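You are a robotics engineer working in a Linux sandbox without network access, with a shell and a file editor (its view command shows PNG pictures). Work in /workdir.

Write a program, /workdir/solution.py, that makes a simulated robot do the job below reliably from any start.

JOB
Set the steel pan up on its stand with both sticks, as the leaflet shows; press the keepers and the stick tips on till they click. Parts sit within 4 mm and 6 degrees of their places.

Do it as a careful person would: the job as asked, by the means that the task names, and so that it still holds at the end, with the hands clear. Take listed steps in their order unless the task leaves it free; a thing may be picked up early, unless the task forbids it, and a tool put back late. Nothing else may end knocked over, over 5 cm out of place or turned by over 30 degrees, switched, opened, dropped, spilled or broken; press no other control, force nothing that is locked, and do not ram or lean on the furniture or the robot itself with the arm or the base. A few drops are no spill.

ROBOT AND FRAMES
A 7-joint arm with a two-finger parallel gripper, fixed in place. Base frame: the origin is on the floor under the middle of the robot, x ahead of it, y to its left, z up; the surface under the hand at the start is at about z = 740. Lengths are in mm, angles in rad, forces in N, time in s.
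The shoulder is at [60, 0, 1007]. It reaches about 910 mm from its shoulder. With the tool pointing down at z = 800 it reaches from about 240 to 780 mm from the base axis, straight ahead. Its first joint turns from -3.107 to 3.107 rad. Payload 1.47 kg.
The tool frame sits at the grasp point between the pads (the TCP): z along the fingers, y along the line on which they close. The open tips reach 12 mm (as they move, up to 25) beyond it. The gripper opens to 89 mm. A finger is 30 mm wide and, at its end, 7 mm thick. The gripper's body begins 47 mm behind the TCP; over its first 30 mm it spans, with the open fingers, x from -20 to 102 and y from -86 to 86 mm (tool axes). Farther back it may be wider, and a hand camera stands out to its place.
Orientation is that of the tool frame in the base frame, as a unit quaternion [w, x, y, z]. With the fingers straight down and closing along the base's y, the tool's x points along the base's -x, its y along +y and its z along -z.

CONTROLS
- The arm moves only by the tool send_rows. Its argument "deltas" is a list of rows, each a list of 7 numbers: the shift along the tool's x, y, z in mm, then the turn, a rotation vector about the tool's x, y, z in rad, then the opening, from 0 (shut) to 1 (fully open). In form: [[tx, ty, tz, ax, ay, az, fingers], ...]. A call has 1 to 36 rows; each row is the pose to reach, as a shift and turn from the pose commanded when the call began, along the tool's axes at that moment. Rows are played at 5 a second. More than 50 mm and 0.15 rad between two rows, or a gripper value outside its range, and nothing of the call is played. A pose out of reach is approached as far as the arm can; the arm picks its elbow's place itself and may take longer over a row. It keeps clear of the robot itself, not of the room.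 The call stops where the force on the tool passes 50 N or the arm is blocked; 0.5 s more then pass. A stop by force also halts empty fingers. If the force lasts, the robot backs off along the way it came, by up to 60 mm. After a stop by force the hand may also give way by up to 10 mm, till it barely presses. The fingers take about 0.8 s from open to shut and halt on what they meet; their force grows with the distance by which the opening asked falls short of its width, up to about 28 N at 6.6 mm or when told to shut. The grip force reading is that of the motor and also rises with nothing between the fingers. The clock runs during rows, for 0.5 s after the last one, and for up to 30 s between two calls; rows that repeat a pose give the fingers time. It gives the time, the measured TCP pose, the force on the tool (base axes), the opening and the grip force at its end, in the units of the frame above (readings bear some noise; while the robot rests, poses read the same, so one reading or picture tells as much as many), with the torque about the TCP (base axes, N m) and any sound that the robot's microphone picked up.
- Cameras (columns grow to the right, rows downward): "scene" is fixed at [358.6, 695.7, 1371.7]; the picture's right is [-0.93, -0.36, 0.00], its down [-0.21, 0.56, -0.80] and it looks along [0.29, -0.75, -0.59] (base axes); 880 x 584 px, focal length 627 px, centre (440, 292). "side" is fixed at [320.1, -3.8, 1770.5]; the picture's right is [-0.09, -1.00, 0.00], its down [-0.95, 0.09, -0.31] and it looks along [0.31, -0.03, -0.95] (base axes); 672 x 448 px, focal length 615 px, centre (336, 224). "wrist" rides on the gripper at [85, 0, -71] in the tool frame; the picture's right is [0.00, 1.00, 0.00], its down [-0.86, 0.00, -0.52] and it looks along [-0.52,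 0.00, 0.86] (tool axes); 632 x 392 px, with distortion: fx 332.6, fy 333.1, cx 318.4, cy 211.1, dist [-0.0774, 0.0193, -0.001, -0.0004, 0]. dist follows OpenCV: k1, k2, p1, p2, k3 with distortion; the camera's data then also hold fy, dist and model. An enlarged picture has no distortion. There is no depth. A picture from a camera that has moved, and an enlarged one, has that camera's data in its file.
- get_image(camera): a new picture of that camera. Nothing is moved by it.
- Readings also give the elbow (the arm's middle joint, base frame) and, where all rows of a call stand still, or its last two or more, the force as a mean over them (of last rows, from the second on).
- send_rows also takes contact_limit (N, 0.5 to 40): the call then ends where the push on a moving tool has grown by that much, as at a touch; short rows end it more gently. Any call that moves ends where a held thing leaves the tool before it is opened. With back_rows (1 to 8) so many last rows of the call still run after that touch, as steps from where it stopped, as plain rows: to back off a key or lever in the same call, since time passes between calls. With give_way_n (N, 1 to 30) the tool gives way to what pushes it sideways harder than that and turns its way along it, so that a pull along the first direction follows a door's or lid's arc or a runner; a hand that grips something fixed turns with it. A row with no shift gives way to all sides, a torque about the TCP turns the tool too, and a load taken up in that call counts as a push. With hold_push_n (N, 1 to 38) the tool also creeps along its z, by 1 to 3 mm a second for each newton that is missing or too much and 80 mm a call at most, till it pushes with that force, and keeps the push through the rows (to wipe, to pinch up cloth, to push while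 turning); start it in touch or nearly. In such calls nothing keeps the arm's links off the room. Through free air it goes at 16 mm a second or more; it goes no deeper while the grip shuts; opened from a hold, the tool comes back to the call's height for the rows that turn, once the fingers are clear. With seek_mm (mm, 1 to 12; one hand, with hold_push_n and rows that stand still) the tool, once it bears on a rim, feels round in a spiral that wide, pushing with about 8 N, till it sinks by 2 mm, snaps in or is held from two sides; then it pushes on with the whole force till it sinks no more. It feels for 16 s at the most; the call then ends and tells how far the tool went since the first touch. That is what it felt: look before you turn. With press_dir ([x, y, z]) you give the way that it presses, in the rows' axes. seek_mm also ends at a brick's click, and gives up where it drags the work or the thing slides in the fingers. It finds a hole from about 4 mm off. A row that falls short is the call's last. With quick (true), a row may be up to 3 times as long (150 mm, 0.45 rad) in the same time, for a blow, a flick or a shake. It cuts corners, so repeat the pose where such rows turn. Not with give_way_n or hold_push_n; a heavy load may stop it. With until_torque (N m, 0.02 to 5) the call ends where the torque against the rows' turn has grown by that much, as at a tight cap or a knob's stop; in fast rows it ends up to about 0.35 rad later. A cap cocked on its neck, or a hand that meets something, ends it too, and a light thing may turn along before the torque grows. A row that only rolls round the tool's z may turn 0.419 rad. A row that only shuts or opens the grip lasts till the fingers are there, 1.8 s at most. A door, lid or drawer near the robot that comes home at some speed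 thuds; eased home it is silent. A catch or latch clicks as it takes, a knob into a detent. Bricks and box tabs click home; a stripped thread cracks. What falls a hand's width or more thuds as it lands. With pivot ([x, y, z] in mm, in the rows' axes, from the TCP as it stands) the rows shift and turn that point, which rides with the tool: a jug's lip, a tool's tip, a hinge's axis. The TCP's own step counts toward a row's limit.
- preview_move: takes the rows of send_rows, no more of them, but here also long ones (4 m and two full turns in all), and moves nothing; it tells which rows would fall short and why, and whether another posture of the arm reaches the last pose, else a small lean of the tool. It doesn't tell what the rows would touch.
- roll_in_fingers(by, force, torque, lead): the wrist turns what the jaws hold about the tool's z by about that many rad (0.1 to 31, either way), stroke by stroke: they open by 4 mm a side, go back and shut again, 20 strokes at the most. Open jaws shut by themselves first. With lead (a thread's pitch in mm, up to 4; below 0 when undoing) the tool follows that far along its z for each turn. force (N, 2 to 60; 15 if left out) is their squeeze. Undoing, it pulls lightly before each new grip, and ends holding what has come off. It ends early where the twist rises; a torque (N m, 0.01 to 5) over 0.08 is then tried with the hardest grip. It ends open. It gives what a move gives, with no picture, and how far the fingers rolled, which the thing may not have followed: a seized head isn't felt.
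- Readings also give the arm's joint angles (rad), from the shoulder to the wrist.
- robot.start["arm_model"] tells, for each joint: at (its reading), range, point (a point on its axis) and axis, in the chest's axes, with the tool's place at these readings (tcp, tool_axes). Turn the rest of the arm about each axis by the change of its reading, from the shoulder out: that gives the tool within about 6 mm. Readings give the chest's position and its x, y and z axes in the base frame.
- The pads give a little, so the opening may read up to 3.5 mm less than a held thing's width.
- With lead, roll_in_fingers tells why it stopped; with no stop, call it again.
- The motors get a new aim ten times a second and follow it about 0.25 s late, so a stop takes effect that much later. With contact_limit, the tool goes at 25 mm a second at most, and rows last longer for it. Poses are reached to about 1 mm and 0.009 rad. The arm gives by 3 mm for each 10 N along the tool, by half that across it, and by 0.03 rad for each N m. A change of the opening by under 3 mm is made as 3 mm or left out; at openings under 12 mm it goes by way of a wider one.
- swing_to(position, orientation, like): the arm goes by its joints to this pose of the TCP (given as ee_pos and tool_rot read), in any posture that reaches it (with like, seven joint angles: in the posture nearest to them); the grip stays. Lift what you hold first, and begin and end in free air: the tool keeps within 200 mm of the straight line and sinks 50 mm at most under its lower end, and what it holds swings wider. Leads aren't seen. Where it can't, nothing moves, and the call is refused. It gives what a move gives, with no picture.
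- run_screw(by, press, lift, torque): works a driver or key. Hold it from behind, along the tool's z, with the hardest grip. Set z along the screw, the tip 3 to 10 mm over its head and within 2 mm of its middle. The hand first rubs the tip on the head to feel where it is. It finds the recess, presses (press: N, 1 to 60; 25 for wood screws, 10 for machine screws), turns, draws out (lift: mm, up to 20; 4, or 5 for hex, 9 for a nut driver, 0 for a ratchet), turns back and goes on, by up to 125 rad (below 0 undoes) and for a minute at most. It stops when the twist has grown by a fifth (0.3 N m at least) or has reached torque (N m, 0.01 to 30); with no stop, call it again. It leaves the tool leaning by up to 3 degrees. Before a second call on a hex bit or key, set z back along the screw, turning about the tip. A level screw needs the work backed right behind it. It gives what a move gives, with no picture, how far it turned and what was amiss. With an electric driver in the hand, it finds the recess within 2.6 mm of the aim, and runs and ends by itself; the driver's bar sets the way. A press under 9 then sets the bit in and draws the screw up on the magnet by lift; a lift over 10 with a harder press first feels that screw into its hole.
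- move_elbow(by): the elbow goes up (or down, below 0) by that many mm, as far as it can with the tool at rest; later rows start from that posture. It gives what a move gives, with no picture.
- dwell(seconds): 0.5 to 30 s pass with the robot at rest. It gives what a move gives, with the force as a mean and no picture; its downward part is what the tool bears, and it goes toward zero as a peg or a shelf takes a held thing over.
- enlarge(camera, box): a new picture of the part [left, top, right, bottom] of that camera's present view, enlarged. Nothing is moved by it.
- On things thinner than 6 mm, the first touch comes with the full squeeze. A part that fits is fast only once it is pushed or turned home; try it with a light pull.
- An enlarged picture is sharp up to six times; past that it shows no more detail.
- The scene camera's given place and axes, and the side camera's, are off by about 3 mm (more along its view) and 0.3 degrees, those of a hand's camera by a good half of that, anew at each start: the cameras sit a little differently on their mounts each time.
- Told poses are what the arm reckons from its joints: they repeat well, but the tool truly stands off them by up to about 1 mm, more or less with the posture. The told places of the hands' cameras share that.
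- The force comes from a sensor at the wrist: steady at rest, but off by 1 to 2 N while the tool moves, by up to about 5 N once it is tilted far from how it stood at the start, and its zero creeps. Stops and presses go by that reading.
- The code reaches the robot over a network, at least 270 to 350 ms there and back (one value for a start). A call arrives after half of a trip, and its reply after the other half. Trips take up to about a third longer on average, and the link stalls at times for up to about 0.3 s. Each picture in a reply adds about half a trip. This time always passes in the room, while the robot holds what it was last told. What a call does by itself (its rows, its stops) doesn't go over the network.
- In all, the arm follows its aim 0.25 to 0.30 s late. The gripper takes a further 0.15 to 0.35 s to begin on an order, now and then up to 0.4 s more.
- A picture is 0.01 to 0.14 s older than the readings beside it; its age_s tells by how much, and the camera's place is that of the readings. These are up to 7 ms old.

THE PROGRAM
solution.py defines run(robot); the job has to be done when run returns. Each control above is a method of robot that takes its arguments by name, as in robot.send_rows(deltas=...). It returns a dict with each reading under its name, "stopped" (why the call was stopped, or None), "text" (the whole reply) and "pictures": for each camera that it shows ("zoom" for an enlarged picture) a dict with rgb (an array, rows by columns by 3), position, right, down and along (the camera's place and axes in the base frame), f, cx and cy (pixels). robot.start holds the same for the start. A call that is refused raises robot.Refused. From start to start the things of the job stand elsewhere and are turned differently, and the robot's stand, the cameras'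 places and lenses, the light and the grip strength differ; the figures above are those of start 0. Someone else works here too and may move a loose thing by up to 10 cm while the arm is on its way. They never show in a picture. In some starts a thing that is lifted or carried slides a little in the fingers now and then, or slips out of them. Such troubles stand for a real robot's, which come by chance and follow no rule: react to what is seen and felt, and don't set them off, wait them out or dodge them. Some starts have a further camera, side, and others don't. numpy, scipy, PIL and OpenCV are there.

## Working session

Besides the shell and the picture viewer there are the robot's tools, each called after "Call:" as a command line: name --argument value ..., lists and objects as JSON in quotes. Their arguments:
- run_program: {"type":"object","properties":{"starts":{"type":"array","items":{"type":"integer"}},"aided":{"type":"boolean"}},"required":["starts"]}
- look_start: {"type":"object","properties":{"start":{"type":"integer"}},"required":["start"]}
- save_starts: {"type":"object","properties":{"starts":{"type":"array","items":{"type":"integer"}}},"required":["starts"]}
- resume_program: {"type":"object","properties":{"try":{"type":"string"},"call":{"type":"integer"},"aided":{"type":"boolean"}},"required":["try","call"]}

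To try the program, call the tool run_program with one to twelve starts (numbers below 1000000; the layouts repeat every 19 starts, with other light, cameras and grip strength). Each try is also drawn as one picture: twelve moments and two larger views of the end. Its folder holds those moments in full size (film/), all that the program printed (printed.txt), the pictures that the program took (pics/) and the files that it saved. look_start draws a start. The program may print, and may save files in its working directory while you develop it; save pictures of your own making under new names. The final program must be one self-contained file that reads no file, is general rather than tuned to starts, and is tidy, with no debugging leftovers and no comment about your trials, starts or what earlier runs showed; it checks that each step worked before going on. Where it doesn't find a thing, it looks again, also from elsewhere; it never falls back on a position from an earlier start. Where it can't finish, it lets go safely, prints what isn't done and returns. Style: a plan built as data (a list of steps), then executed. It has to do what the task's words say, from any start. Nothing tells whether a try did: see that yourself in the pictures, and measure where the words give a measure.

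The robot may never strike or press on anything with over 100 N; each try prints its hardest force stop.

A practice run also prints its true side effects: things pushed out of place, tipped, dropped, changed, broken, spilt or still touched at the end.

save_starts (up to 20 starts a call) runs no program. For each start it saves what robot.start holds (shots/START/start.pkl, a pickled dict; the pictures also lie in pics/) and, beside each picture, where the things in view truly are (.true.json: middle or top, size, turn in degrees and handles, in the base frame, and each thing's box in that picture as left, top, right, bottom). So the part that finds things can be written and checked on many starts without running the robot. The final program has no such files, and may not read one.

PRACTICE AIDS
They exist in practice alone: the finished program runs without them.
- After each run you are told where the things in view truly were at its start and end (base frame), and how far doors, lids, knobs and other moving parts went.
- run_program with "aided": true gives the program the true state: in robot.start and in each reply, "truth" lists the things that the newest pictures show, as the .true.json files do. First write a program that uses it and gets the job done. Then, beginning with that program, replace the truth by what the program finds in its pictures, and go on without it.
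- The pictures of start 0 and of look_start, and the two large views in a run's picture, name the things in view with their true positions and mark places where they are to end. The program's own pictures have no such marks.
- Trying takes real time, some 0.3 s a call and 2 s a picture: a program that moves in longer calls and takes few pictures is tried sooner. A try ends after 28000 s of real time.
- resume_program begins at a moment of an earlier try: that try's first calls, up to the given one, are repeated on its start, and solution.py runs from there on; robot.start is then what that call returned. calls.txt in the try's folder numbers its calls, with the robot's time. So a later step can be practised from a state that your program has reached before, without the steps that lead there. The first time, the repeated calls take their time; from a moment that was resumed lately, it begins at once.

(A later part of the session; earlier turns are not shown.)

View /tmp/a.png

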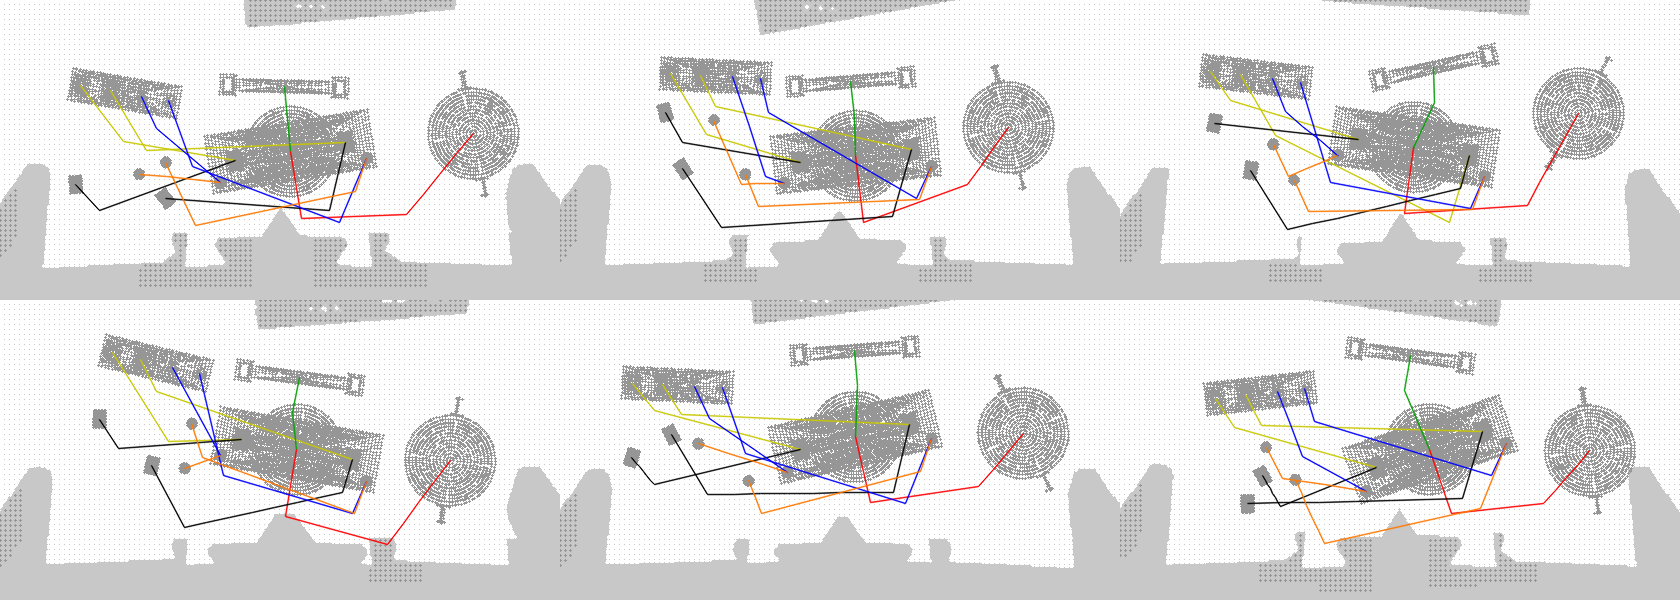

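```bash
cd /workdir && wc -l src/*.py && cat build.sh && cat src/10_geom.py src/20_fit.py
```

```text
  214 src/10_geom.py
  122 src/20_fit.py
  171 src/30_parts.py
   77 src/40_arm.py
  224 src/50_scene.py
   90 src/55_strays.py
  138 src/60_paths.py
   84 src/65_moves.py
  404 src/70_job.py
 1524 total
cd /workdir; cat src/*.py > core.py
if [ "$1" = final ]; then cp core.py solution.py; else cat core.py dev.py $1 > solution.py; fi
(cd /tmp && python3 -c "import sys; sys.path.insert(0,'/workdir'); sys.dont_write_bytecode=True; import solution")
from dataclasses import dataclass
from functools import cached_property
from itertools import product

import cv2
import numpy as np
from scipy import ndimage
from scipy.spatial.transform import Rotation

DEG = np.pi / 180
UP = np.array([0.0, 0.0, 1.0])
inv = np.linalg.inv


# ---------------------------------------------------------------- poses (4 x 4, mm)

def shift(x=0.0, y=0.0, z=0.0):
    T = np.eye(4)
    T[:3, 3] = x, y, z
    return T


def turn(x=0.0, y=0.0, z=0.0):
    T = np.eye(4)
    T[:3, :3] = Rotation.from_rotvec([x, y, z]).as_matrix()
    return T


def twist(v):
    """The pose given by a shift and a rotation vector."""
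    return shift(*v[:3]) @ turn(*v[3:6])


def untwist(T):
    return np.r_[T[:3, 3], Rotation.from_matrix(T[:3, :3]).as_rotvec()]


def apply(T, points):
    return np.asarray(points, float) @ T[:3, :3].T + T[:3, 3]


def unit(vector):
    return vector / max(np.linalg.norm(vector), 1e-9)


def heading(T):
    return np.arctan2(T[1, 0], T[0, 0])


def wrap(angle, period=2 * np.pi):
    return (angle + period / 2) % period - period / 2


def hand(head=0.0, tilt=0.0):
    """Fingers down, the camera towards the heading, then tilted to point that way."""
    return turn(z=head) @ turn(y=-tilt) @ turn(x=np.pi)


# ---------------------------------------------------------------- shapes

class Solid:
    """A body swept through rings (half x, half y, z), square or round, as a mesh."""

    def __init__(self, rings, sides=4, at=np.eye(4), corner=0.0):
        if corner:
            a = (np.arange(4)[:, None] + np.linspace(0.01, 0.99, 5)).ravel() * np.pi / 2
            arc, radius = np.c_[np.cos(a), np.sin(a)], corner / np.array(rings[1][:2])
            unit, sides = np.sign(arc) * (1 - radius) + arc * radius, len(a)
        elif sides == 4:
            unit = np.array([[1, 1], [-1, 1], [-1, -1], [1, -1]], float)
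        else:
            a = np.arange(sides) * 2 * np.pi / sides
            unit = np.c_[np.cos(a), np.sin(a)]
        rings = np.array(rings, float)
        local = np.concatenate([np.c_[unit * r[:2], np.full(sides, r[2])] for r in rings])
        self.points = apply(at, local)
        self.at = at
        self.low, self.high = local.min(0), local.max(0)
        i = np.arange((len(rings) - 1) * sides)
        nxt = i - i % sides + (i + 1) % sides
        self.quads = np.c_[i, nxt, nxt + sides, i + sides]
        closed = np.allclose(rings[0], rings[-1])
        first = 0 if closed else sides
        self.edges = np.r_[np.c_[i, nxt, i, (i - sides) % len(i)][first:], np.c_[nxt, nxt + sides, i, nxt]]


def block(hx, hy, z0, z1, bevel=0.0, sides=4, at=np.eye(4), corner=0.0):
    top = [(hx, hy, z1 - bevel), (hx - bevel, hy - bevel, z1)] if bevel else [(hx, hy, z1)]
    return Solid([(0, 0, z0), (hx, hy, z0), *top, (0, 0, z1)], sides, at, corner)


def sleeve(outer, inner, z0, z1, mouth, sides=4, at=np.eye(4)):
    """A wall round a hole whose upper rim is bevelled by mouth."""
    flare = (inner[0] + mouth, inner[1] + mouth)
    return Solid([(*outer, z0), (*outer, z1), (*flare, z1), (*inner, z1 - mouth), (*inner, z0), (*outer, z0)],
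                 sides, at)


class Shape:
    """Some solids taken as one rigid thing."""

    def __init__(self, *solids):
        self.solids = solids
        v0 = np.cumsum([0] + [len(s.points) for s in solids])
        f0 = np.cumsum([0] + [len(s.quads) for s in solids])
        self.points = P = np.concatenate([s.points for s in solids])
        self.quads = Q = np.concatenate([s.quads + v for s, v in zip(solids, v0)])
        edges = np.concatenate([s.edges + [v, v, f, f] for s, v, f in zip(solids, v0, f0)])
        normals = np.cross(P[Q[:, 2]] - P[Q[:, 0]], P[Q[:, 3]] - P[Q[:, 1]])
        self.normals = normals / np.linalg.norm(normals, axis=1, keepdims=True)
        self.edges = edges
        self.crease = np.sum(self.normals[edges[:, 2]] * self.normals[edges[:, 3]], 1) < np.cos(32 * DEG)
        self.triangles = np.r_[Q[:, :3], Q[:, [0, 2, 3]]]
        self.middle, self.size = (P.min(0) + P.max(0)) / 2, np.ptp(P, axis=0).max()

    @cached_property
    def skin(self):
        """Points all over the surface, and the same points a little inside it."""
        spacing = np.clip(self.size / 12, 3, 7)
        points, normals = [], []
        for (a, b, c, d), normal in zip(self.points[self.quads], self.normals):
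            counts = [int(max(np.linalg.norm(p), np.linalg.norm(q)) / spacing) + 2
                      for p, q in ((b - a, c - d), (d - a, c - b))]
            u, v = [g.reshape(-1, 1) for g in np.meshgrid(*[np.linspace(0, 1, n) for n in counts])]
            points.append((a + (b - a) * u) * (1 - v) + (d + (c - d) * u) * v)
            normals.append(np.tile(normal, (len(u), 1)))
        points, normals = np.concatenate(points), np.concatenate(normals)
        keep = np.unique(np.floor(points / spacing * 1.3), axis=0, return_index=True)[1]
        return points[keep], points[keep] - 1.5 * normals[keep]

    def hides(self, T, points):
        """Which of the points lie behind this shape; T and the points are in a camera's frame."""
        A, B, C = apply(T, self.points)[self.triangles].transpose(1, 0, 2)
        duals = np.stack([np.cross(B, C), np.cross(C, A), np.cross(A, B)])
        volume = np.sum(A * duals[0], 1)
        facing = volume < -1e-3
        weights = (duals[:, facing] / volume[facing, None]) @ points.T
        nearer = weights.sum(0) > 1 + 0.6 / np.linalg.norm(points, axis=1)
        return ((weights.min(0) >= 0) & nearer).any(0)


# ---------------------------------------------------------------- pictures

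TINTS = {"table": (0.0, 0.0), "grey": (0.32, 0.02), "wood": (0.57, -0.36), "yellow": (0.57, -1.0),
         "green": (-0.33, -0.3), "orange": (0.95, -0.68), "red": (1.25, -0.05), "blue": (-0.4, 0.45)}
COLOURS = [*TINTS, "black", "unseen"]
UNSEEN = COLOURS.index("unseen")


def codes(colours):
    return [COLOURS.index(colour) for colour in colours]


def colour_share(labels, colours):
    """The share of the labels in sight that are one of the colours."""
    labels = np.concatenate(labels)
    return np.isin(labels, codes(colours)).sum() / ((labels != UNSEEN).sum() + 2)


class View:
    """A picture with its camera's pose and lens."""

    def __init__(self, picture):
        self.rgb = np.asarray(picture["rgb"], np.float32)
        self.size = np.array(self.rgb.shape[1::-1])
        self.pose = shift(*picture["position"])
        axes = np.c_[picture["right"], picture["down"], picture["along"]]
        self.pose[:3, :3] = Rotation.from_matrix(axes).as_matrix()
        self.focal = np.array([picture["f"], picture.get("fy", picture["f"])], float)
        self.centre = np.array([picture["cx"], picture["cy"]], float) - 0.5
        self.dist = np.array(picture.get("dist", np.zeros(5)), float)
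        self.covers = []

    def pixels(self, points):
        """Where points given in the camera's frame show."""
        x, y = np.clip(points[:, :2] / np.maximum(points[:, 2:], 1.0), -3, 3).T
        k1, k2, p1, p2, k3 = self.dist
        r = x * x + y * y
        gain = 1 + r * (k1 + r * (k2 + r * k3))
        bent = np.c_[x * gain + 2 * p1 * x * y + p2 * (r + 2 * x * x), y * gain + 2 * p2 * x * y + p1 * (r + 2 * y * y)]
        return bent * self.focal + self.centre

    def project(self, points):
        return self.pixels(apply(inv(self.pose), np.atleast_2d(points)))

    def inside(self, pixels, margin=0):
        return ((pixels >= margin) & (pixels <= self.size - 1 - margin)).all(1)

    @cached_property
    def labels(self):
        """The colour of each pixel, judged against the table's so that the light doesn't matter."""
        light = np.log(cv2.blur(self.rgb, (3, 3)) + 6)
        tint = np.dstack([light[..., 0] - light[..., 1], light[..., 2] - light[..., 1], light.max(2)])
        teal = (tint[..., 0] < -0.14) & (tint[..., 1] > -0.28)
        tint -= np.median(tint[teal], 0) if teal.any() else 0
        labels = np.argmin([np.hypot(tint[..., 0] - a, tint[..., 1] - b) for a, b in TINTS.values()], 0)
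        labels[(labels == COLOURS.index("grey")) & (tint[..., 2] < -0.35)] = COLOURS.index("black")
        for shape, T in self.covers:
            labels[self.mask(shape, T, 3)] = UNSEEN
        return labels.astype(np.uint8)

    def mask(self, shape, T, grow):
        """The pixels that a shape covers; T is its pose in the camera's frame."""
        mask = np.zeros(self.rgb.shape[:2], np.uint8)
        for quad in self.pixels(apply(T, shape.points))[shape.quads]:
            cv2.fillConvexPoly(mask, np.rint(quad).astype(np.int32), 1)
        return cv2.dilate(mask, np.ones((2 * grow + 1,) * 2, np.uint8)) > 0

    def labels_at(self, points, labels=None):
        pixels = np.rint(self.project(points)).astype(int)
        seen = self.inside(pixels)
        found = np.full(len(pixels), UNSEEN)
        found[seen] = (self.labels if labels is None else labels)[pixels[seen, 1], pixels[seen, 0]]
        return found


# ---------------------------------------------------------------- fitting shapes to the edges in pictures

class Trace:
    """The visible edges of a shape in one view, cut into pieces, and the picture's edges across each piece."""

    def __init__(self, view, shape, T, reach, others=(), colours=COLOURS):
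        self.view = view
        points = apply(T, shape.points)
        front = np.sum((shape.normals @ T[:3, :3].T) * points[shape.quads[:, 0]], 1) < 0
        a, b = front[shape.edges[:, 2]], front[shape.edges[:, 3]]
        drawn = (a != b) | (a & shape.crease)
        ends, outline = shape.edges[drawn, :2], (a != b)[drawn]
        pixels = view.pixels(points)
        length = np.linalg.norm(pixels[ends[:, 1]] - pixels[ends[:, 0]], axis=1)
        count = np.where(length > 1.5, np.clip(np.ceil(length / 12), 1, 80), 0).astype(int)
        edge = np.repeat(np.arange(len(ends)), count)
        share = (np.arange(len(edge)) - np.repeat(np.cumsum(count) - count, count) + 0.5) / count[edge]
        start, run = points[ends[edge, 0]], points[ends[edge, 1]] - points[ends[edge, 0]]
        middle = start + run * share[:, None]
        at = view.pixels(middle)
        seen = view.inside(at, 4) & (middle[:, 2] > 20)
        for cover, place in [(shape, T), *view.covers, *others]:
            seen[seen] = ~cover.hides(place, middle[seen])
        edge, middle, self.at = edge[seen], middle[seen], at[seen]
        along = view.pixels(middle + run[seen] * 0.5 / count[edge, None]) - self.at
        half = np.linalg.norm(along, axis=1)
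        self.across = np.c_[along[:, 1], -along[:, 0]] / np.maximum(half, 1e-6)[:, None]
        self.weight = np.minimum(half / 6, 1)
        self.outline = outline[edge]
        self.points = apply(inv(T), middle)
        self.ends, self.share = ends[edge], share[seen]
        self.scale = view.focal[0] / middle[:, 2]
        self.span = int(np.clip(reach * np.median(self.scale), 4, 60)) + 3 if len(edge) else 4
        self.steps = np.arange(-self.span, self.span + 1.0)
        self.peaks = np.zeros((len(edge), len(self.steps)))
        self.places = self.peaks + self.steps
        if len(edge):
            self.scan(along, colours)

    def scan(self, along, colours):
        """Find the picture's edges across each piece; those beside one of the colours count for more."""
        grid = self.at[:, None] + self.steps[:, None] * self.across[:, None]
        lines = [(grid + along[:, None] * t).astype(np.float32) for t in np.linspace(-0.8, 0.8, 7)]
        colour = np.mean([cv2.remap(self.view.rgb, line, None, cv2.INTER_LINEAR, borderMode=cv2.BORDER_REPLICATE)
                          for line in lines], 0)
        slope = ndimage.gaussian_filter1d(np.sqrt(colour + 8), 0.8, axis=1, order=1, mode="nearest")
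        slope = np.linalg.norm(slope, axis=2)
        before, after = np.roll(slope, 1, 1), np.roll(slope, -1, 1)
        peak = (slope > before) & (slope >= after)
        peak[:, [0, -1]] = False
        self.places += peak * 0.5 * (before - after) / np.minimum(before - 2 * slope + after, -1e-9)
        labels = cv2.remap(self.view.labels, lines[3], None, cv2.INTER_NEAREST, borderMode=cv2.BORDER_REPLICATE)
        beside = ndimage.maximum_filter1d(np.isin(labels, codes([*colours, "unseen"])), 7, axis=1)
        self.peaks = peak * np.where(beside, 1, 0.45) * slope ** 2 / (slope ** 2 + 0.25 ** 2)

    def offsets(self, T):
        return np.sum((self.view.pixels(apply(T, self.points)) - self.at) * self.across, 1)


def solve(traces, slopes, x, sigma, search):
    """The change of the parameters x that lays the traces best on the pictures' edges."""
    span = max(t.span for t in traces)

    def stack(name):
        return np.concatenate([np.pad(getattr(t, name), [(0, 0), (span - t.span,) * 2]) for t in traces])

    peaks, places = stack("peaks"), stack("places")
    weight = np.concatenate([t.weight for t in traces])
    scale = np.concatenate([t.scale for t in traces])
    J = slopes * sigma
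    rows = np.arange(len(J))[:, None]
    fine = np.maximum(0.7, 0.2 * scale)[:, None]

    def pull(step, width):
        miss = places - (J @ step)[:, None]
        belief = peaks * np.exp(-0.5 * (miss / width) ** 2)
        total = belief.sum(1)
        return (belief * places).sum(1) / (total + 1e-9), belief.max(1), total / (total + 0.15)

    def refine(step, widths):
        for width in widths:
            target, _, trust = pull(step, fine * width)
            w = weight * trust / (2 * fine[:, 0] * width) ** 2
            step = np.linalg.solve((J.T * w) @ J + np.eye(len(x)), (J.T * w) @ target - x / sigma)
        return step

    def merit(step):
        return weight @ pull(step, fine * 1.3)[1] - 0.5 * np.sum((step + x / sigma) ** 2)

    steps = [refine(np.zeros(len(x)), (2, 1.4, 1, 1))]
    if search:
        blur = max(1.0, span / 12)
        table = ndimage.gaussian_filter1d(ndimage.maximum_filter1d(peaks, int(2 * blur) | 1, axis=1), blur, axis=1)
        table[:, [0, -1]] = 0
        draws = np.random.default_rng(0).normal(size=(len(x), 3000)) * np.linspace(0.2, 1.2, 3000)
        score = weight @ table[rows, np.clip(np.rint(J @ draws).astype(int) + span, 0, 2 * span)]
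        steps += [refine(draws[:, k], (4, 3, 2, 1.4, 1, 1)) for k in np.argsort(-score)[:6]]
    step = max(steps, key=merit)
    return step * sigma, pull(step, fine * 2)[1]


def align(items, place, sigma, reach, colours=COLOURS):
    """Fit parameters of spread sigma; place(x) gives the pose of each (view, shape, others) in its camera's frame.

    Returns the parameters, the share of the edges that the pictures bear out, and the length of these less that
    of the others."""
    sigma = np.asarray(sigma, float)
    x = np.zeros(len(sigma))
    for k in range(3):
        traces = [Trace(view, shape, T, reach if k == 0 else reach / 3, others, colours)
                  for (view, shape, others), T in zip(items, place(x))]
        outline = np.concatenate([t.weight * t.outline for t in traces])
        if outline.sum() < 2:
            return x, 0.0, 0.0
        slopes = np.array([np.concatenate([t.offsets(T) for t, T in zip(traces, place(x + d))]) / d.sum()
                           for d in np.diag(sigma * 0.02)]).T
        step, support = solve(traces, slopes, x, sigma, k == 0)
        x = x + step
    edges, seen = np.concatenate([t.weight for t in traces]), support > 0.3
    return x, max(w @ seen / max(w.sum(), 6) for w in (outline, edges)), edges @ (2 * seen - 1)
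```

```bash
cd /workdir && cat src/30_parts.py src/40_arm.py
```

```text
# ---------------------------------------------------------------- the parts (origin: middle of the underside)

def rod(radius, z0, z1, bevel=0.0, at=np.eye(4)):
    return block(radius, radius, z0, z1, bevel, 20, at)


SOCKETS = [shift(112, 0, 20), shift(-112, 0, 20)]
HOLDERS = [shift(148, -38, 20), shift(-148, -38, 20)]
POST_SLEEVES = [shift(-90, 0, 12), shift(-30, 0, 12)]
STICK_SLEEVES = [shift(35, 0, 12), shift(90, 0, 12)]
HALVES = [turn(), turn(z=np.pi)]
UPRIGHT, ON_FACE, ON_EDGE, UPSIDE_DOWN = turn(), turn(y=np.pi / 2), turn(x=np.pi / 2), turn(x=np.pi)
POST_HEIGHT, STICK_HEIGHT, PIN_HEIGHT, SLOT_FLOOR = 166.0, 135.0, 86.0, 140.0

PLINTH = Shape(block(164.85, 57.7, 0, 19.2),
               *[sleeve((14, 19), (8.35, 13.35), 0, 32, 1.5, at=T) for T in SOCKETS],
               *[sleeve((10.4, 10.4), (5.4, 5.4), 0, 30, 1.6, 20, T) for T in HOLDERS])
RACK = Shape(block(110, 32, 0, 11.2),
             *[sleeve((16, 21), (8.6, 13.7), 0, 23.5, 1.5, at=T) for T in POST_SLEEVES],
             *[sleeve((11.4, 11.4), (5.5, 5.5), 0, 24, 1.6, 20, T) for T in STICK_SLEEVES])
POST = Shape(Solid([(0, 0, 0), (6.8, 11.8, 0), (8, 13, 1.2), (8, 13, SLOT_FLOOR), (0, 0, SLOT_FLOOR)]),
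             *[Solid([(0, 0, SLOT_FLOOR), (8, 4.25, SLOT_FLOOR), (8, 4.25, 163.5), (6.7, 1.9, POST_HEIGHT),
                      (0, 0, POST_HEIGHT)], at=shift(y=y)) for y in (-8.75, 8.75)])
EYE = [(16, 20, 0), (16, 20, 12), (10.3, 15.3, 12), (8.8, 13.75, 10.4), (8.8, 13.75, 1.6), (10.3, 15.3, 0), (16, 20, 0)]
BRACE = Shape(block(96, 11.65, 0, 11.6), *[Solid(EYE, at=T @ shift(112)) for T in HALVES])
DRUM = Solid([(0, 0, 0), (90, 90, 0), (90, 90, 54.7), (90.9, 90.9, 55), (90.9, 90.9, 56), (89, 89, 58.3), (0, 0, 43)], 48)
PIN = [(0, 0, 92.7), (3.5, 3.5, 92.7), (3.5, 3.5, 123), (5.2, 5.2, 123), (6.7, 6.7, 124.5), (6.7, 6.7, 127), (0, 0, 127)]
PAN = Shape(DRUM, *[block(1.2, 12, 56, 102, at=T @ shift(91.5)) for T in HALVES],
            *[Solid(PIN, 12, T @ shift(z=PIN_HEIGHT) @ turn(y=np.pi / 2)) for T in HALVES])
KEEPER = Shape(Solid([(0, 0, 11.5), (8.3, 13.3, 11.5), (8.3, 13.3, 0), (11.4, 16.4, 0), (11.4, 16.4, 16.8), (0, 0, 16.8)]))
STICK = Shape(Solid([(0, 0, 0), (3.8, 3.8, 0), (5, 5, 1.2), (5, 5, 133.8), (3.8, 3.8, STICK_HEIGHT),
                     (0, 0, STICK_HEIGHT)], 20))
TIP = Shape(Solid([(0, 0, 16.3), (5.2, 5.2, 16.3), (5.2, 5.2, 0), (9.5, 9.5, 0), (9.5, 9.5, 17.3), (7.1, 7.1, 19.7),
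                   (0, 0, 21)], 20))


def tip_depth(opening):
    """How far the fingers reach beyond the TCP."""
    return np.sqrt(55 ** 2 - (opening / 2 - 9) ** 2) - 29.85


def fingers(opening):
    solids = []
    for half in HALVES:
        at = half @ shift(0, opening / 2, tip_depth(opening)) @ turn(x=-np.pi / 2)
        solids += [block(14.7, 18.7, 0, 2, at=at @ shift(y=19.2), corner=2.75),
                   block(16, 19.5, 2, 7, at=at @ shift(y=19.5), corner=2.8),
                   block(7.5, 20, 7, 14, at=at @ shift(y=30.6))]
    return Shape(*solids)


def knuckles(opening):
    return [block(14, opening / 2 + 23, -24, tip_depth(opening) - 38), block(14, min(86, opening / 2 + 48), -55, -24)]


HAND_BODY = [block(25, 54, -77, -47), block(38, 55, -150, -77), block(45, 45, -290, -150),
             block(12, 22, -125, -77, at=shift(-50)), block(34, 20, -104, -62, at=shift(74))]


@dataclass(eq=False)
class Grip:
    pose: np.ndarray             # of the tool, in the thing's frame
    width: float                 # between the pads
    cost: float = 0.0


def side_grips(head, width, half, slants):
    """Grips for a thing that is not upright. It has a face half from its axis, towards head, which it may lie on.

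    A slant is the fingers' angle from the thing's downward axis, the height on it that they reach to, and a cost."""
    grips = []
    for angle, end, cost in slants:
        for camera in HALVES:
            tool = hand(0, angle * DEG) @ camera
            x, _, z = apply(tool, fingers(width).points).T
            reach = z.min() if angle < 90 else z.max() if angle > 90 else 0
            pose = turn(z=head) @ shift(half - 1.2 - x.max() if angle < 180 else 0, 0, end - reach) @ tool
            grips.append(Grip(pose, width, 150 + cost))
    return grips


@dataclass(eq=False)
class Kind:
    """A sort of thing: its looks, and the ways to hold it."""
    name: str
    shape: Shape
    colours: tuple
    turns: list                  # turns about its upright that leave it the same
    grips: list = ()
    rests: list = (UPRIGHT,)     # the ways it can lie on a level top
    mark: tuple = ()             # points and their colours, which tell how it is turned
    soft: bool = False

    @property
    def sag(self):
        """How far it can slide down in the fingers and still be held."""
        return min(0.7 * np.ptp(self.shape.points[:, 2]), 42)

    def resting(self, rest):
        """The pose in which it lies that way on the plane z = 0, its middle over the origin."""
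        T = rest @ shift(*-self.shape.middle)
        return shift(z=-apply(T, self.shape.points)[:, 2].min()) @ T

    def with_low_grips(self):
        """Add grips that get at a small thing from all sides and from aslant, however it lies."""
        for rest, head, tilt in product(self.rests, (0, 90, 180, 270), (0, 30, 58)):
            if head and abs(rest[2, 2]) > 0.5 and len(self.turns) > 2:
                continue
            lying, tool = turn(z=head * DEG) @ self.resting(rest), hand(0, tilt * DEG)
            width = round(np.ptp(apply(lying, self.shape.points)[:, 1]))
            x, _, z = min(apply(tool, fingers(width).points), key=lambda point: point[2])
            self.grips.append(Grip(inv(lying) @ shift(-x if tilt else 0, 0, 2 - z) @ tool, width, 200 + tilt))
        return self


ALL_ROUND = [turn(z=a * DEG) for a in range(0, 360, 15)]
METAL = ("grey", "black", "wood", "red")
POST_SLANTS = [(35, 85, 60), (45, 62, 0), (55, 62, 0), (45, 100, 120),
               (90, 76, 0), (90, 45, 30), (90, 110, 30), (90, 14, 80), (90, 148, 80), (130, 104, 120), (130, 50, 160)]
STICK_SLANTS = [(35, 55, 10), (45, 55, 0), (55, 55, 0), (45, 90, 80),
                (90, 68, 0), (90, 35, 20), (90, 100, 20), (90, 10, 50), (90, 125, 50), (130, 90, 80), (130, 40, 100)]
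KEEPER_SLANTS = [(35, 1.2, 0), (55, 1.2, 0), (90, 8.4, 0), (125, 15.6, 0), (145, 15.6, 0), (180, 14, 0)]
TIP_SLANTS = [(35, -8, 0), (55, -11, 0), (90, 9, 0), (125, 24, 0), (145, 22, 0), (180, 18, 0)]

PLINTH_KIND = Kind("plinth", PLINTH, ("black",), HALVES,
                   mark=(np.concatenate([s.points[20:60] for s in PLINTH.solids[3:]]), ("wood", "yellow", "orange")))
RACK_KIND = Kind("rack", RACK, ("wood", "yellow", "blue"), HALVES)
POST_KIND = Kind("fork post", POST, ("yellow",), HALVES,
                 [*[Grip(shift(z=148) @ hand(np.pi / 2, a * DEG) @ shift(z=-6), 16, 0.6 * a) for a in range(0, 50, 7)],
                  *side_grips(0, 26, 8, POST_SLANTS), *side_grips(np.pi / 2, 16, 13, POST_SLANTS)],
                 [ON_FACE, ON_EDGE])
BRACE_KIND = Kind("brace", BRACE, ("green",), HALVES,
                  [Grip(shift(x, 0, z) @ hand(0, a * DEG), 24, cost) for a, z, x, cost in
                   ((27, 30.5, 25, 0), (27, 30.5, -15, 60), (10, 28.5, 0, 80), (10, 28.5, 45, 90), (10, 28.5, -45, 90))])
PAN_KIND = Kind("pan", PAN, METAL, HALVES,
                [Grip(shift(x, 21.4, 92.5) @ hand(-np.pi / 2), 2.4, cost) for x, cost in ((-91.5, 0), (91.5, 60))],
                mark=(np.array([[x * side, 0, PIN_HEIGHT] for x in range(98, 127, 2) for side in (1, -1)]), METAL))
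KEEPER_KIND = Kind("keeper", KEEPER, ("black",), HALVES,
                   [Grip(shift(z=27.5) @ hand(), 33), Grip(shift(z=27.5) @ hand(np.pi / 2), 23, 80),
                    *side_grips(0, 33, 11.4, KEEPER_SLANTS), *side_grips(np.pi / 2, 23, 16.4, KEEPER_SLANTS)],
                   [UPRIGHT, ON_FACE, ON_EDGE, UPSIDE_DOWN]).with_low_grips()
STICK_KIND = Kind("stick", STICK, ("wood", "blue"), ALL_ROUND,
                  [*[Grip(shift(z=119) @ hand(0, a * DEG) @ shift(z=-6), 10, 0.5 * a) for a in (0, 8, 16, 24)],
                   *side_grips(0, 10, 5, STICK_SLANTS)],
                  [ON_FACE], (np.array([[0, 0, z] for z in range(15, 45, 3)]), ("blue",)))
TIP_KIND = Kind("stick tip", TIP, ("orange",), ALL_ROUND,
                [Grip(shift(z=28) @ hand(), 19), *side_grips(0, 19, 9.5, TIP_SLANTS)],
                [UPRIGHT, ON_FACE, UPSIDE_DOWN], soft=True).with_low_grips()
COUNTS = {PAN_KIND: 1, BRACE_KIND: 1, POST_KIND: 2, STICK_KIND: 2, KEEPER_KIND: 2, TIP_KIND: 2}
RACK_SEATS = {POST_KIND: POST_SLEEVES, STICK_KIND: STICK_SLEEVES}


@dataclass(eq=False)
class Thing:
    kind: Kind
    pose: np.ndarray
    seat: np.ndarray = None      # its place on the plinth, once it is mounted

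    @property
    def middle(self):
        return apply(self.pose, self.kind.shape.middle)

    @property
    def racked(self):
        return self.kind in RACK_SEATS and self.seat is None and self.pose[2, 2] > 0.97

    def mark_shown(self, views):
        points, colours = self.kind.mark
        return colour_share([view.labels_at(apply(self.pose, points)) for view in views], colours)


# ---------------------------------------------------------------- the arm

class Trouble(Exception):
    """A step did not go as planned."""


FULL_OPENING = 89.0
SHOULDER = np.array([60.0, 0.0, 1007.0])
POSTURE = [0, 0, 0, 1.7, 0, 1.4, 0]


def between(A, B, share):
    step = untwist(inv(A) @ B)
    return A @ twist(step * share)


def divide(poses, step, angle=0.13):
    """Poses along the straight lines through these, at most a step apart; the first one is left out."""
    out = []
    for A, B in zip(poses, poses[1:]):
        move = untwist(inv(A) @ B)
        count = int(np.ceil(max(np.linalg.norm(move[:3]) / step, np.linalg.norm(move[3:]) / angle, 1)))
        out += [A @ twist(move * k / count) for k in range(1, count + 1)]
    return out


class Arm:
    """The robot's controls in terms of poses in the base frame, and its newest readings."""

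    def __init__(self, robot):
        self.robot = robot
        self.clicked = False
        self.note(robot.start)
        self.aim = self.pose         # the pose last commanded
        self.opening = self.width    # the opening last commanded

    def note(self, reply):
        w, x, y, z = reply["tool_rot"]
        self.pose = shift(*reply["ee_pos"]) @ turn(*Rotation.from_quat([x, y, z, w]).as_rotvec())
        self.width = reply["gripper_width"]
        self.force = np.array(reply["contact_force"], float)
        self.joints = np.array(reply["joint angles"], float)
        self.clicked |= any(line.startswith("heard") and ("snap" in line or "click" in line)
                            for line in reply["text"].splitlines())

    def play(self, poses, **options):
        """Go through the poses, a row each; returns why the arm stopped early, if it did."""
        for first in range(0, len(poses), 36):
            batch = poses[first:first + 36]
            rows = [[*untwist(inv(self.aim) @ T).tolist(), self.opening / FULL_OPENING] for T in batch]
            reply = self.robot.send_rows(deltas=rows, **options)
            self.note(reply)
            if reply["stopped"] or "out of reach" in reply["text"]:
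                self.aim = self.pose
                return reply["stopped"] or "the pose is out of reach"
            pressing = self.force[2] > 2
            self.aim = batch[-1] if pressing else between(batch[-1], self.pose, 0.3)
        return None

    def move(self, *poses, step=40.0, **options):
        return self.play(divide([self.aim, *poses], step), **options)

    def grip(self, opening):
        self.opening = opening
        for _ in range(5):
            if not self.play([self.aim] * 2):
                return

    def swing(self, T):
        x, y, z, w = Rotation.from_matrix(T[:3, :3]).as_quat()
        try:
            self.note(self.robot.swing_to(position=T[:3, 3].tolist(), orientation=[w, x, y, z], like=POSTURE))
        except self.robot.Refused as refusal:
            print(f"The arm keeps its posture: {refusal}")
        self.aim = self.pose
```

```bash
cd /workdir && cat src/50_scene.py src/55_strays.py
```

```text
# ---------------------------------------------------------------- knowing where things are

CELL = 2.5
GRID = np.stack(np.meshgrid(np.arange(250, 950, CELL), np.arange(-620, 620, CELL), indexing="ij"), -1)
LYING_FLAT = (3, 3, 0.5, 0.002, 0.002, 0.04)
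STANDING_LOOSE = (1.2, 1.2, 0.5, 0.012, 0.012, 0.03)


def cells_of(points):
    """The grid's indices of the cells under these points."""
    index = np.rint((points[..., :2] - GRID[0, 0]) / CELL).astype(int)
    return tuple(np.moveaxis(np.clip(index, 0, np.array(GRID.shape[:2]) - 1), -1, 0))


def top_view(views, labels, z, colours):
    """How surely each cell of the grid, taken at height z, shows one of the colours."""
    points = np.c_[GRID.reshape(-1, 2), np.full(GRID.size // 2, z)]
    votes, total = 0.0, 1e-3
    for view, image in zip(views, labels):
        found = view.labels_at(points, image)
        rays = points - view.pose[:3, 3]
        weight = (rays[:, 2] ** 2 / np.sum(rays ** 2, 1)) ** 4 * (found != UNSEEN)
        votes = votes + weight * np.array([np.isin(found, codes(c)) for c in colours])
        total = total + weight
    return (votes / total).reshape(-1, *GRID.shape[:2]).astype(np.float32)


def likely_poses(kind, views, labels, table):
    """Upright poses on the table, best first, at which the outline of a kind of thing fits its colour."""
    like, bare = top_view(views, labels, table + 0.8 * kind.shape.solids[0].high[2], [kind.colours, ["table"]])
    radius = np.linalg.norm(kind.shape.points[:, :2], axis=1).max()
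    yaws = np.zeros(1) if kind in (PAN_KIND, TIP_KIND) else np.arange(0, np.pi, 6 / radius)
    half, scores = int(radius / CELL) + 7, []
    for yaw in yaws:
        inside = np.zeros((2 * half + 1,) * 2, np.uint8)
        for quad in apply(turn(z=yaw), kind.shape.points)[kind.shape.quads][..., 1::-1]:
            cv2.fillConvexPoly(inside, np.rint((quad / CELL + half) * 16).astype(np.int32), 1, shift=4)
        ring = cv2.dilate(inside, np.ones((11, 11), np.uint8)) - cv2.dilate(inside, np.ones((5, 5), np.uint8))
        scores.append(cv2.filter2D(like - bare, -1, inside / inside.sum())
                      + cv2.filter2D(bare, -1, ring / ring.sum()) - 1)
    score, best = np.max(scores, 0), np.argmax(scores, 0)
    for _ in range(4):
        cell = np.unravel_index(score.argmax(), score.shape)
        if score[cell] < 0.15:
            return
        yield shift(*GRID[cell], table) @ turn(z=yaws[best[cell]])
        score[np.linalg.norm(GRID - GRID[cell], axis=2) < max(15, 0.3 * radius)] = -1


class Scene:
    """The wrist camera, and the things that it has found."""

    def __init__(self, arm):
        self.arm = arm
        self.error = np.eye(4)       # of the camera's told pose on the hand
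        self.mount = None            # its true pose there
        self.things = []
        self.plinth = None
        self.table = 740.0
        self.clutter = np.zeros((0, 3))
        self.ground = np.zeros(GRID.shape[:2], bool)     # the cells that are known to be table

    def look(self):
        view = View(self.arm.robot.get_image(camera="wrist")["pictures"]["wrist"])
        view.tool, view.opening = self.arm.pose, self.arm.width
        view.mount = self.mount = self.error @ inv(view.tool) @ view.pose
        view.pose = view.tool @ view.mount
        view.covers = [(Shape(*fingers(view.opening).solids, knuckles(view.opening)[0]), inv(view.mount))]
        return view

    def calibrate(self, views):
        """Find how the camera truly sits on the hand, from the fingers in its pictures."""
        def error(x):
            return views[0].mount @ twist(x) @ inv(views[0].mount)

        for view in views:
            view.covers = []
        x, support, _ = align([(view, fingers(view.opening), ()) for view in views],
                              lambda x: [inv(error(x) @ view.mount) for view in views], [1, 1, 2, .002, .002, .002], 4)
        if support > 0.5:
            self.error = error(x) @ self.error

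    def fit(self, thing, views, spread, reach, frame=None):
        """Fit a thing to the views; returns its new pose and, as align does, how well they bear it out.

        spread is how far it may have shifted and turned, in the given frame or else in its own."""
        frame = thing.pose if frame is None else frame
        local = inv(frame) @ thing.pose
        items = [(view, thing.kind.shape, [(other.kind.shape, inv(view.pose) @ other.pose)
                                           for other in self.things if other is not thing]) for view in views]
        x, support, merit = align(items, lambda x: [inv(view.pose) @ frame @ twist(x) @ local for view in views],
                                  spread, reach, thing.kind.colours)
        pose = frame @ twist(x) @ local
        if len(thing.kind.turns) > 2:
            pose = pose @ turn(z=-heading(inv(thing.pose) @ pose))
        return pose, support, merit

    def shows(self, thing, views):
        """The share of a thing's visible surface that has its colour in the views."""
        found = []
        for view in views:
            points = apply(thing.pose, thing.kind.shape.skin[1])
            points = points[::1 + len(points) // 300]
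            for other in self.things:
                if other is not thing:
                    points = points[~other.kind.shape.hides(inv(view.pose) @ other.pose, apply(inv(view.pose), points))]
            found.append(view.labels_at(points))
        return colour_share(found, thing.kind.colours)

    def locate(self, thing, views, spread, reach, frame=None):
        """Bring a thing's pose up to date if the views show it near there, and tell whether they do."""
        before = thing.pose
        thing.pose, support, _ = self.fit(thing, views, spread, reach, frame)
        if support < 0.55 or self.shows(thing, views) < np.interp(support, (0.55, 0.85, 0.9), (0.5, 0.2, 0)):
            thing.pose = before
            return False
        if thing is self.plinth:
            thing.pose = shift(*thing.pose[:2, 3], self.table) @ turn(z=heading(thing.pose))
            for part in self.mounted():
                part.pose = thing.pose @ inv(before) @ part.pose
        return True

    def seated(self, part, seat):
        """The pose at a seat on the plinth that is turned most like the part."""
        home = self.plinth.pose @ seat
        return home @ min(part.kind.turns, key=lambda T: abs(heading(inv(part.pose) @ home @ T)))

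    def mounted(self):
        return [t for t in self.things if t.seat is not None]

    def loose(self, kind):
        return [t for t in self.things if t.seat is None and t.kind is kind]

    def missing(self, kind):
        return sum(t.kind is kind for t in self.things) < COUNTS.get(kind, 1)

    def unexplained(self, views, wholly=True):
        """The views' colour labels with the known things blanked, wholly or but for what may lie on their bodies."""
        images = [view.labels.copy() for view in views]
        for view, image in zip(views, images):
            for thing in self.things:
                for number, solid in enumerate(thing.kind.shape.solids):
                    mask = view.mask(solid, inv(view.pose) @ thing.pose, 2)
                    if not wholly and number == 0:
                        mask &= np.isin(image, codes(thing.kind.colours))
                    image[mask] = UNSEEN
        return images

    def search(self, kind, views):
        """Add the missing things of a kind that stand upright on the table."""
        height = 3 if kind in (PLINTH_KIND, PAN_KIND) else 0.7
        spread = (4, 4, height, 0.002, 0.002, 0.04 if kind.shape.size > 100 else 0.2)
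        for pose in likely_poses(kind, views, self.unexplained(views), self.table) if self.missing(kind) else ():
            turned = [Thing(kind, pose @ turn(z=a * DEG)) for a in range(0, 360, 2 if kind is PAN_KIND else 180)]
            thing = max(turned, key=lambda t: t.mark_shown(views) if kind.mark else self.fit(t, views, spread, 9)[2])
            if self.missing(kind) and self.locate(thing, views, spread, 9):
                self.things.append(thing)

    def search_rack(self, views):
        """Add the rack, and the posts and sticks that stand in it."""
        self.things = [t for t in self.things if not t.racked]
        self.search(RACK_KIND, views)
        for rack, (kind, seats) in product(self.loose(RACK_KIND), RACK_SEATS.items()):
            for seat in seats:
                thing = Thing(kind, rack.pose @ seat)
                if self.missing(kind) and self.locate(thing, views, STANDING_LOOSE, 4):
                    self.things.append(thing)

    def map_clutter(self, views):
        """Take whatever is neither table nor a known thing for a steep heap to keep away from."""
        images = [view.labels.copy() for view in views]
        for image, blanked in zip(images, self.unexplained(views)):
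            image[image != blanked] = COLOURS.index("table")
        bare, other = top_view(views, images, self.table, [["table"], COLOURS[1:-1]])
        self.ground[1:-1, 1:-1] = ndimage.binary_fill_holes(self.ground | (bare > 0.05))[1:-1, 1:-1]
        height = 1.5 * CELL * ndimage.distance_transform_edt(bare < 0.05)
        keep = (height > 10) & (height < 260) & ndimage.maximum_filter(other > 0.95, 41)
        keep[np.arange(len(keep)) % 4 > 0] = keep[:, np.arange(keep.shape[1]) % 4 > 0] = False
        self.clutter = np.c_[GRID[keep], self.table + height[keep]]

    def find_plinth(self, views):
        """Find the plinth, with what is mounted on it, where it was or else anywhere."""
        if self.plinth and self.locate(self.plinth, views, LYING_FLAT, 8):
            return True
        parts, others = self.mounted(), [t for t in self.things if t.seat is None and t is not self.plinth]
        self.things = []
        self.search(PLINTH_KIND, views)
        found = bool(self.things)
        if found:
            self.plinth = self.things[0]
            self.table = self.plinth.pose[2, 3] if abs(self.plinth.pose[2, 3] - self.table) > 4 else self.table
            for part in parts:
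                part.pose = self.plinth.pose @ part.seat
        self.things = [self.plinth, *parts, *others] if self.plinth else []
        return found

    def survey(self, views):
        """Keep the things that are still where they were; at first, find them as they are laid out."""
        for thing in [t for t in self.things if t.seat is None and t is not self.plinth and not t.racked]:
            if not self.locate(thing, views, (1, 1, 0.3, 0.002, 0.002, 0.01), 4, shift(*thing.middle)):
                self.things.remove(thing)
        if self.missing(RACK_KIND):
            self.search_rack(views)
        if not self.ground.any():
            for kind in (PAN_KIND, BRACE_KIND, KEEPER_KIND, TIP_KIND):
                self.search(kind, views)
        self.map_clutter(views)

    def obstacles(self, *skip):
        points = [apply(t.pose, t.kind.shape.skin[0]) for t in self.things if t not in skip]
        return np.concatenate([self.clutter, *points])

    def hidden(self, points, camera):
        """The share of the points that known things hide from a camera."""
        local = apply(inv(camera), points)
        return np.any([t.kind.shape.hides(inv(camera) @ t.pose, local) for t in self.things], 0).mean()

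    def clearance(self, points=np.zeros((0, 3))):
        """How far each cell is from the table's edge and from the points."""
        free = self.ground.copy()
        free[cells_of(points)] = False
        return CELL * ndimage.distance_transform_edt(free)


# ---------------------------------------------------------------- things that have fallen or been moved

def patches(scene, kind, views):
    """The middles of the patches in space that show a kind's colours and belong to nothing known.

    Those of about its size come first, and those with the bare table all round them."""
    cells, heights = GRID[::2, ::2], np.arange(6, 150, 8)
    points = np.stack(np.broadcast_arrays(cells[..., :1], cells[..., 1:], scene.table + heights), -1)
    found = np.array([view.labels_at(points.reshape(-1, 3), image).reshape(points.shape[:3])
                      for view, image in zip(views, scene.unexplained(views, False))])
    hits = np.isin(found, codes(kind.colours)).sum(0)
    misses = (found != UNSEEN).sum(0) - hits
    inland = scene.clearance()[::2, ::2, None]
    weight = np.where(hits > 1, hits >= 3 * misses, 0.3 * (hits > misses) * (heights == heights[0])) * (inland > 0)
    groups, count = ndimage.label(weight > 0, np.ones((3, 3, 3)))
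    sizes, plain = [ndimage.sum(w, groups, np.arange(1, count + 1)) for w in (weight, weight * (inland > heights))]
    usual = len(kind.shape.skin[0]) * np.clip(kind.shape.size / 12, 3, 7) ** 2 / 80
    merits = np.minimum(sizes, usual ** 2 / sizes) * (0.05 + plain / sizes) * (sizes > usual / 25)
    for group in np.argsort(-merits)[:5]:
        if merits[group]:
            yield np.average(points[groups == group + 1], 0, weight[groups == group + 1])


def outline_fits(scene, kind, centre, views):
    """Some poses near a point, best first, in which a kind of thing stays within its colours in all the views."""
    rng, maps = np.random.default_rng(0), []
    for image in scene.unexplained(views, False):
        own, unseen = [ndimage.distance_transform_edt(~np.isin(image, codes(c))) for c in (kind.colours, ["unseen"])]
        maps.append(np.minimum(own, unseen + 4))
    inner = [Shape(solid).skin[1] for solid in kind.shape.solids]
    sample = np.concatenate([rng.choice(points, 20 if number else 50) for number, points in enumerate(inner)])
    sample -= kind.shape.middle
    rests = {id(rest): rest for rest in (UPRIGHT, *kind.rests)}.values()
    starts = np.array([shift(*centre) @ turn(z=a * DEG) @ rest for rest in rests for a in range(0, 360, 30)])

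    def misfit(poses):
        points = np.einsum("nij,kj->nki", poses[:, :3, :3], sample) + poses[:, None, :3, 3]
        cost = np.maximum(scene.table - points[..., 2], 0).max(1)
        cost += 60 / kind.shape.size * (1 - np.sum(poses[:, 2, :3] * starts[:, 2, :3], 1)) * 20
        for view, distance in zip(views, maps):
            pixels = np.clip(np.rint(view.project(points.reshape(-1, 3))), 0, view.size - 1).astype(int)
            scale = np.linalg.norm(centre - view.pose[:3, 3]) / view.focal[0]
            off = np.where(view.inside(pixels, 1), distance[pixels[:, 1], pixels[:, 0]], 4) * scale
            cost += np.sqrt(1 + off).reshape(len(poses), -1).mean(1) * 6 / len(views)
        return cost

    poses, costs = starts.copy(), misfit(starts)
    for size in np.geomspace(1, 0.04, 400):
        step = rng.normal(size=6) * (rng.random(6) < 0.5) * ([5 + kind.shape.size / 15] * 3 + [0.25] * 3)
        tried = poses @ twist(step * size)
        new = misfit(tried)
        poses[new < costs], costs = tried[new < costs], np.minimum(new, costs)
    kept = []
    for pose in poses[np.argsort(costs)]:
        if all(np.trace((inv(other) @ pose @ T)[:3, :3]) < 2.3 for other in kept for T in kind.turns):
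            kept.append(pose)
    return [pose @ shift(*-kind.shape.middle) for pose in kept[:8]]


def settled(thing, table):
    """A thing's pose with a face exactly level, and exactly on the table, if it is nearly so."""
    pose, middle = thing.pose, thing.middle
    if len(thing.kind.turns) > 2:
        pose = pose @ turn(z=np.arctan2(-pose[2, 1], -pose[2, 0]))
    face = pose[:3, :3] @ unit(np.rint(pose[2, :3]))
    if np.linalg.norm(np.cross(face, UP)) * thing.kind.shape.size < 4:
        pose = shift(*middle) @ turn(*np.cross(face, UP)) @ shift(*-middle) @ pose
    height = apply(pose, thing.kind.shape.points)[:, 2].min() - table
    return shift(z=-height) @ pose if height < 2.5 else pose


def identify(scene, kind, centre, views):
    """The thing near a point, in whatever way it lies, or None if the views don't bear one out."""
    options = []
    for pose in outline_fits(scene, kind, centre, views):
        thing = Thing(kind, pose)
        for spread in (3, 1.5):
            angle = spread * min(0.06, 2 / kind.shape.size)
            thing.pose, support, merit = scene.fit(thing, views, [spread] * 3 + [angle] * 3, 3 * spread, shift(*thing.middle))
        if kind.mark:
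            merit *= 1 + thing.mark_shown(views)
        if support > 0.7 and scene.shows(thing, views) > 0.5:
            options.append((merit, thing))
    if not options:
        return None
    thing = max(options, key=lambda option: option[0])[1]
    thing.pose = settled(thing, scene.table)
    return thing
```

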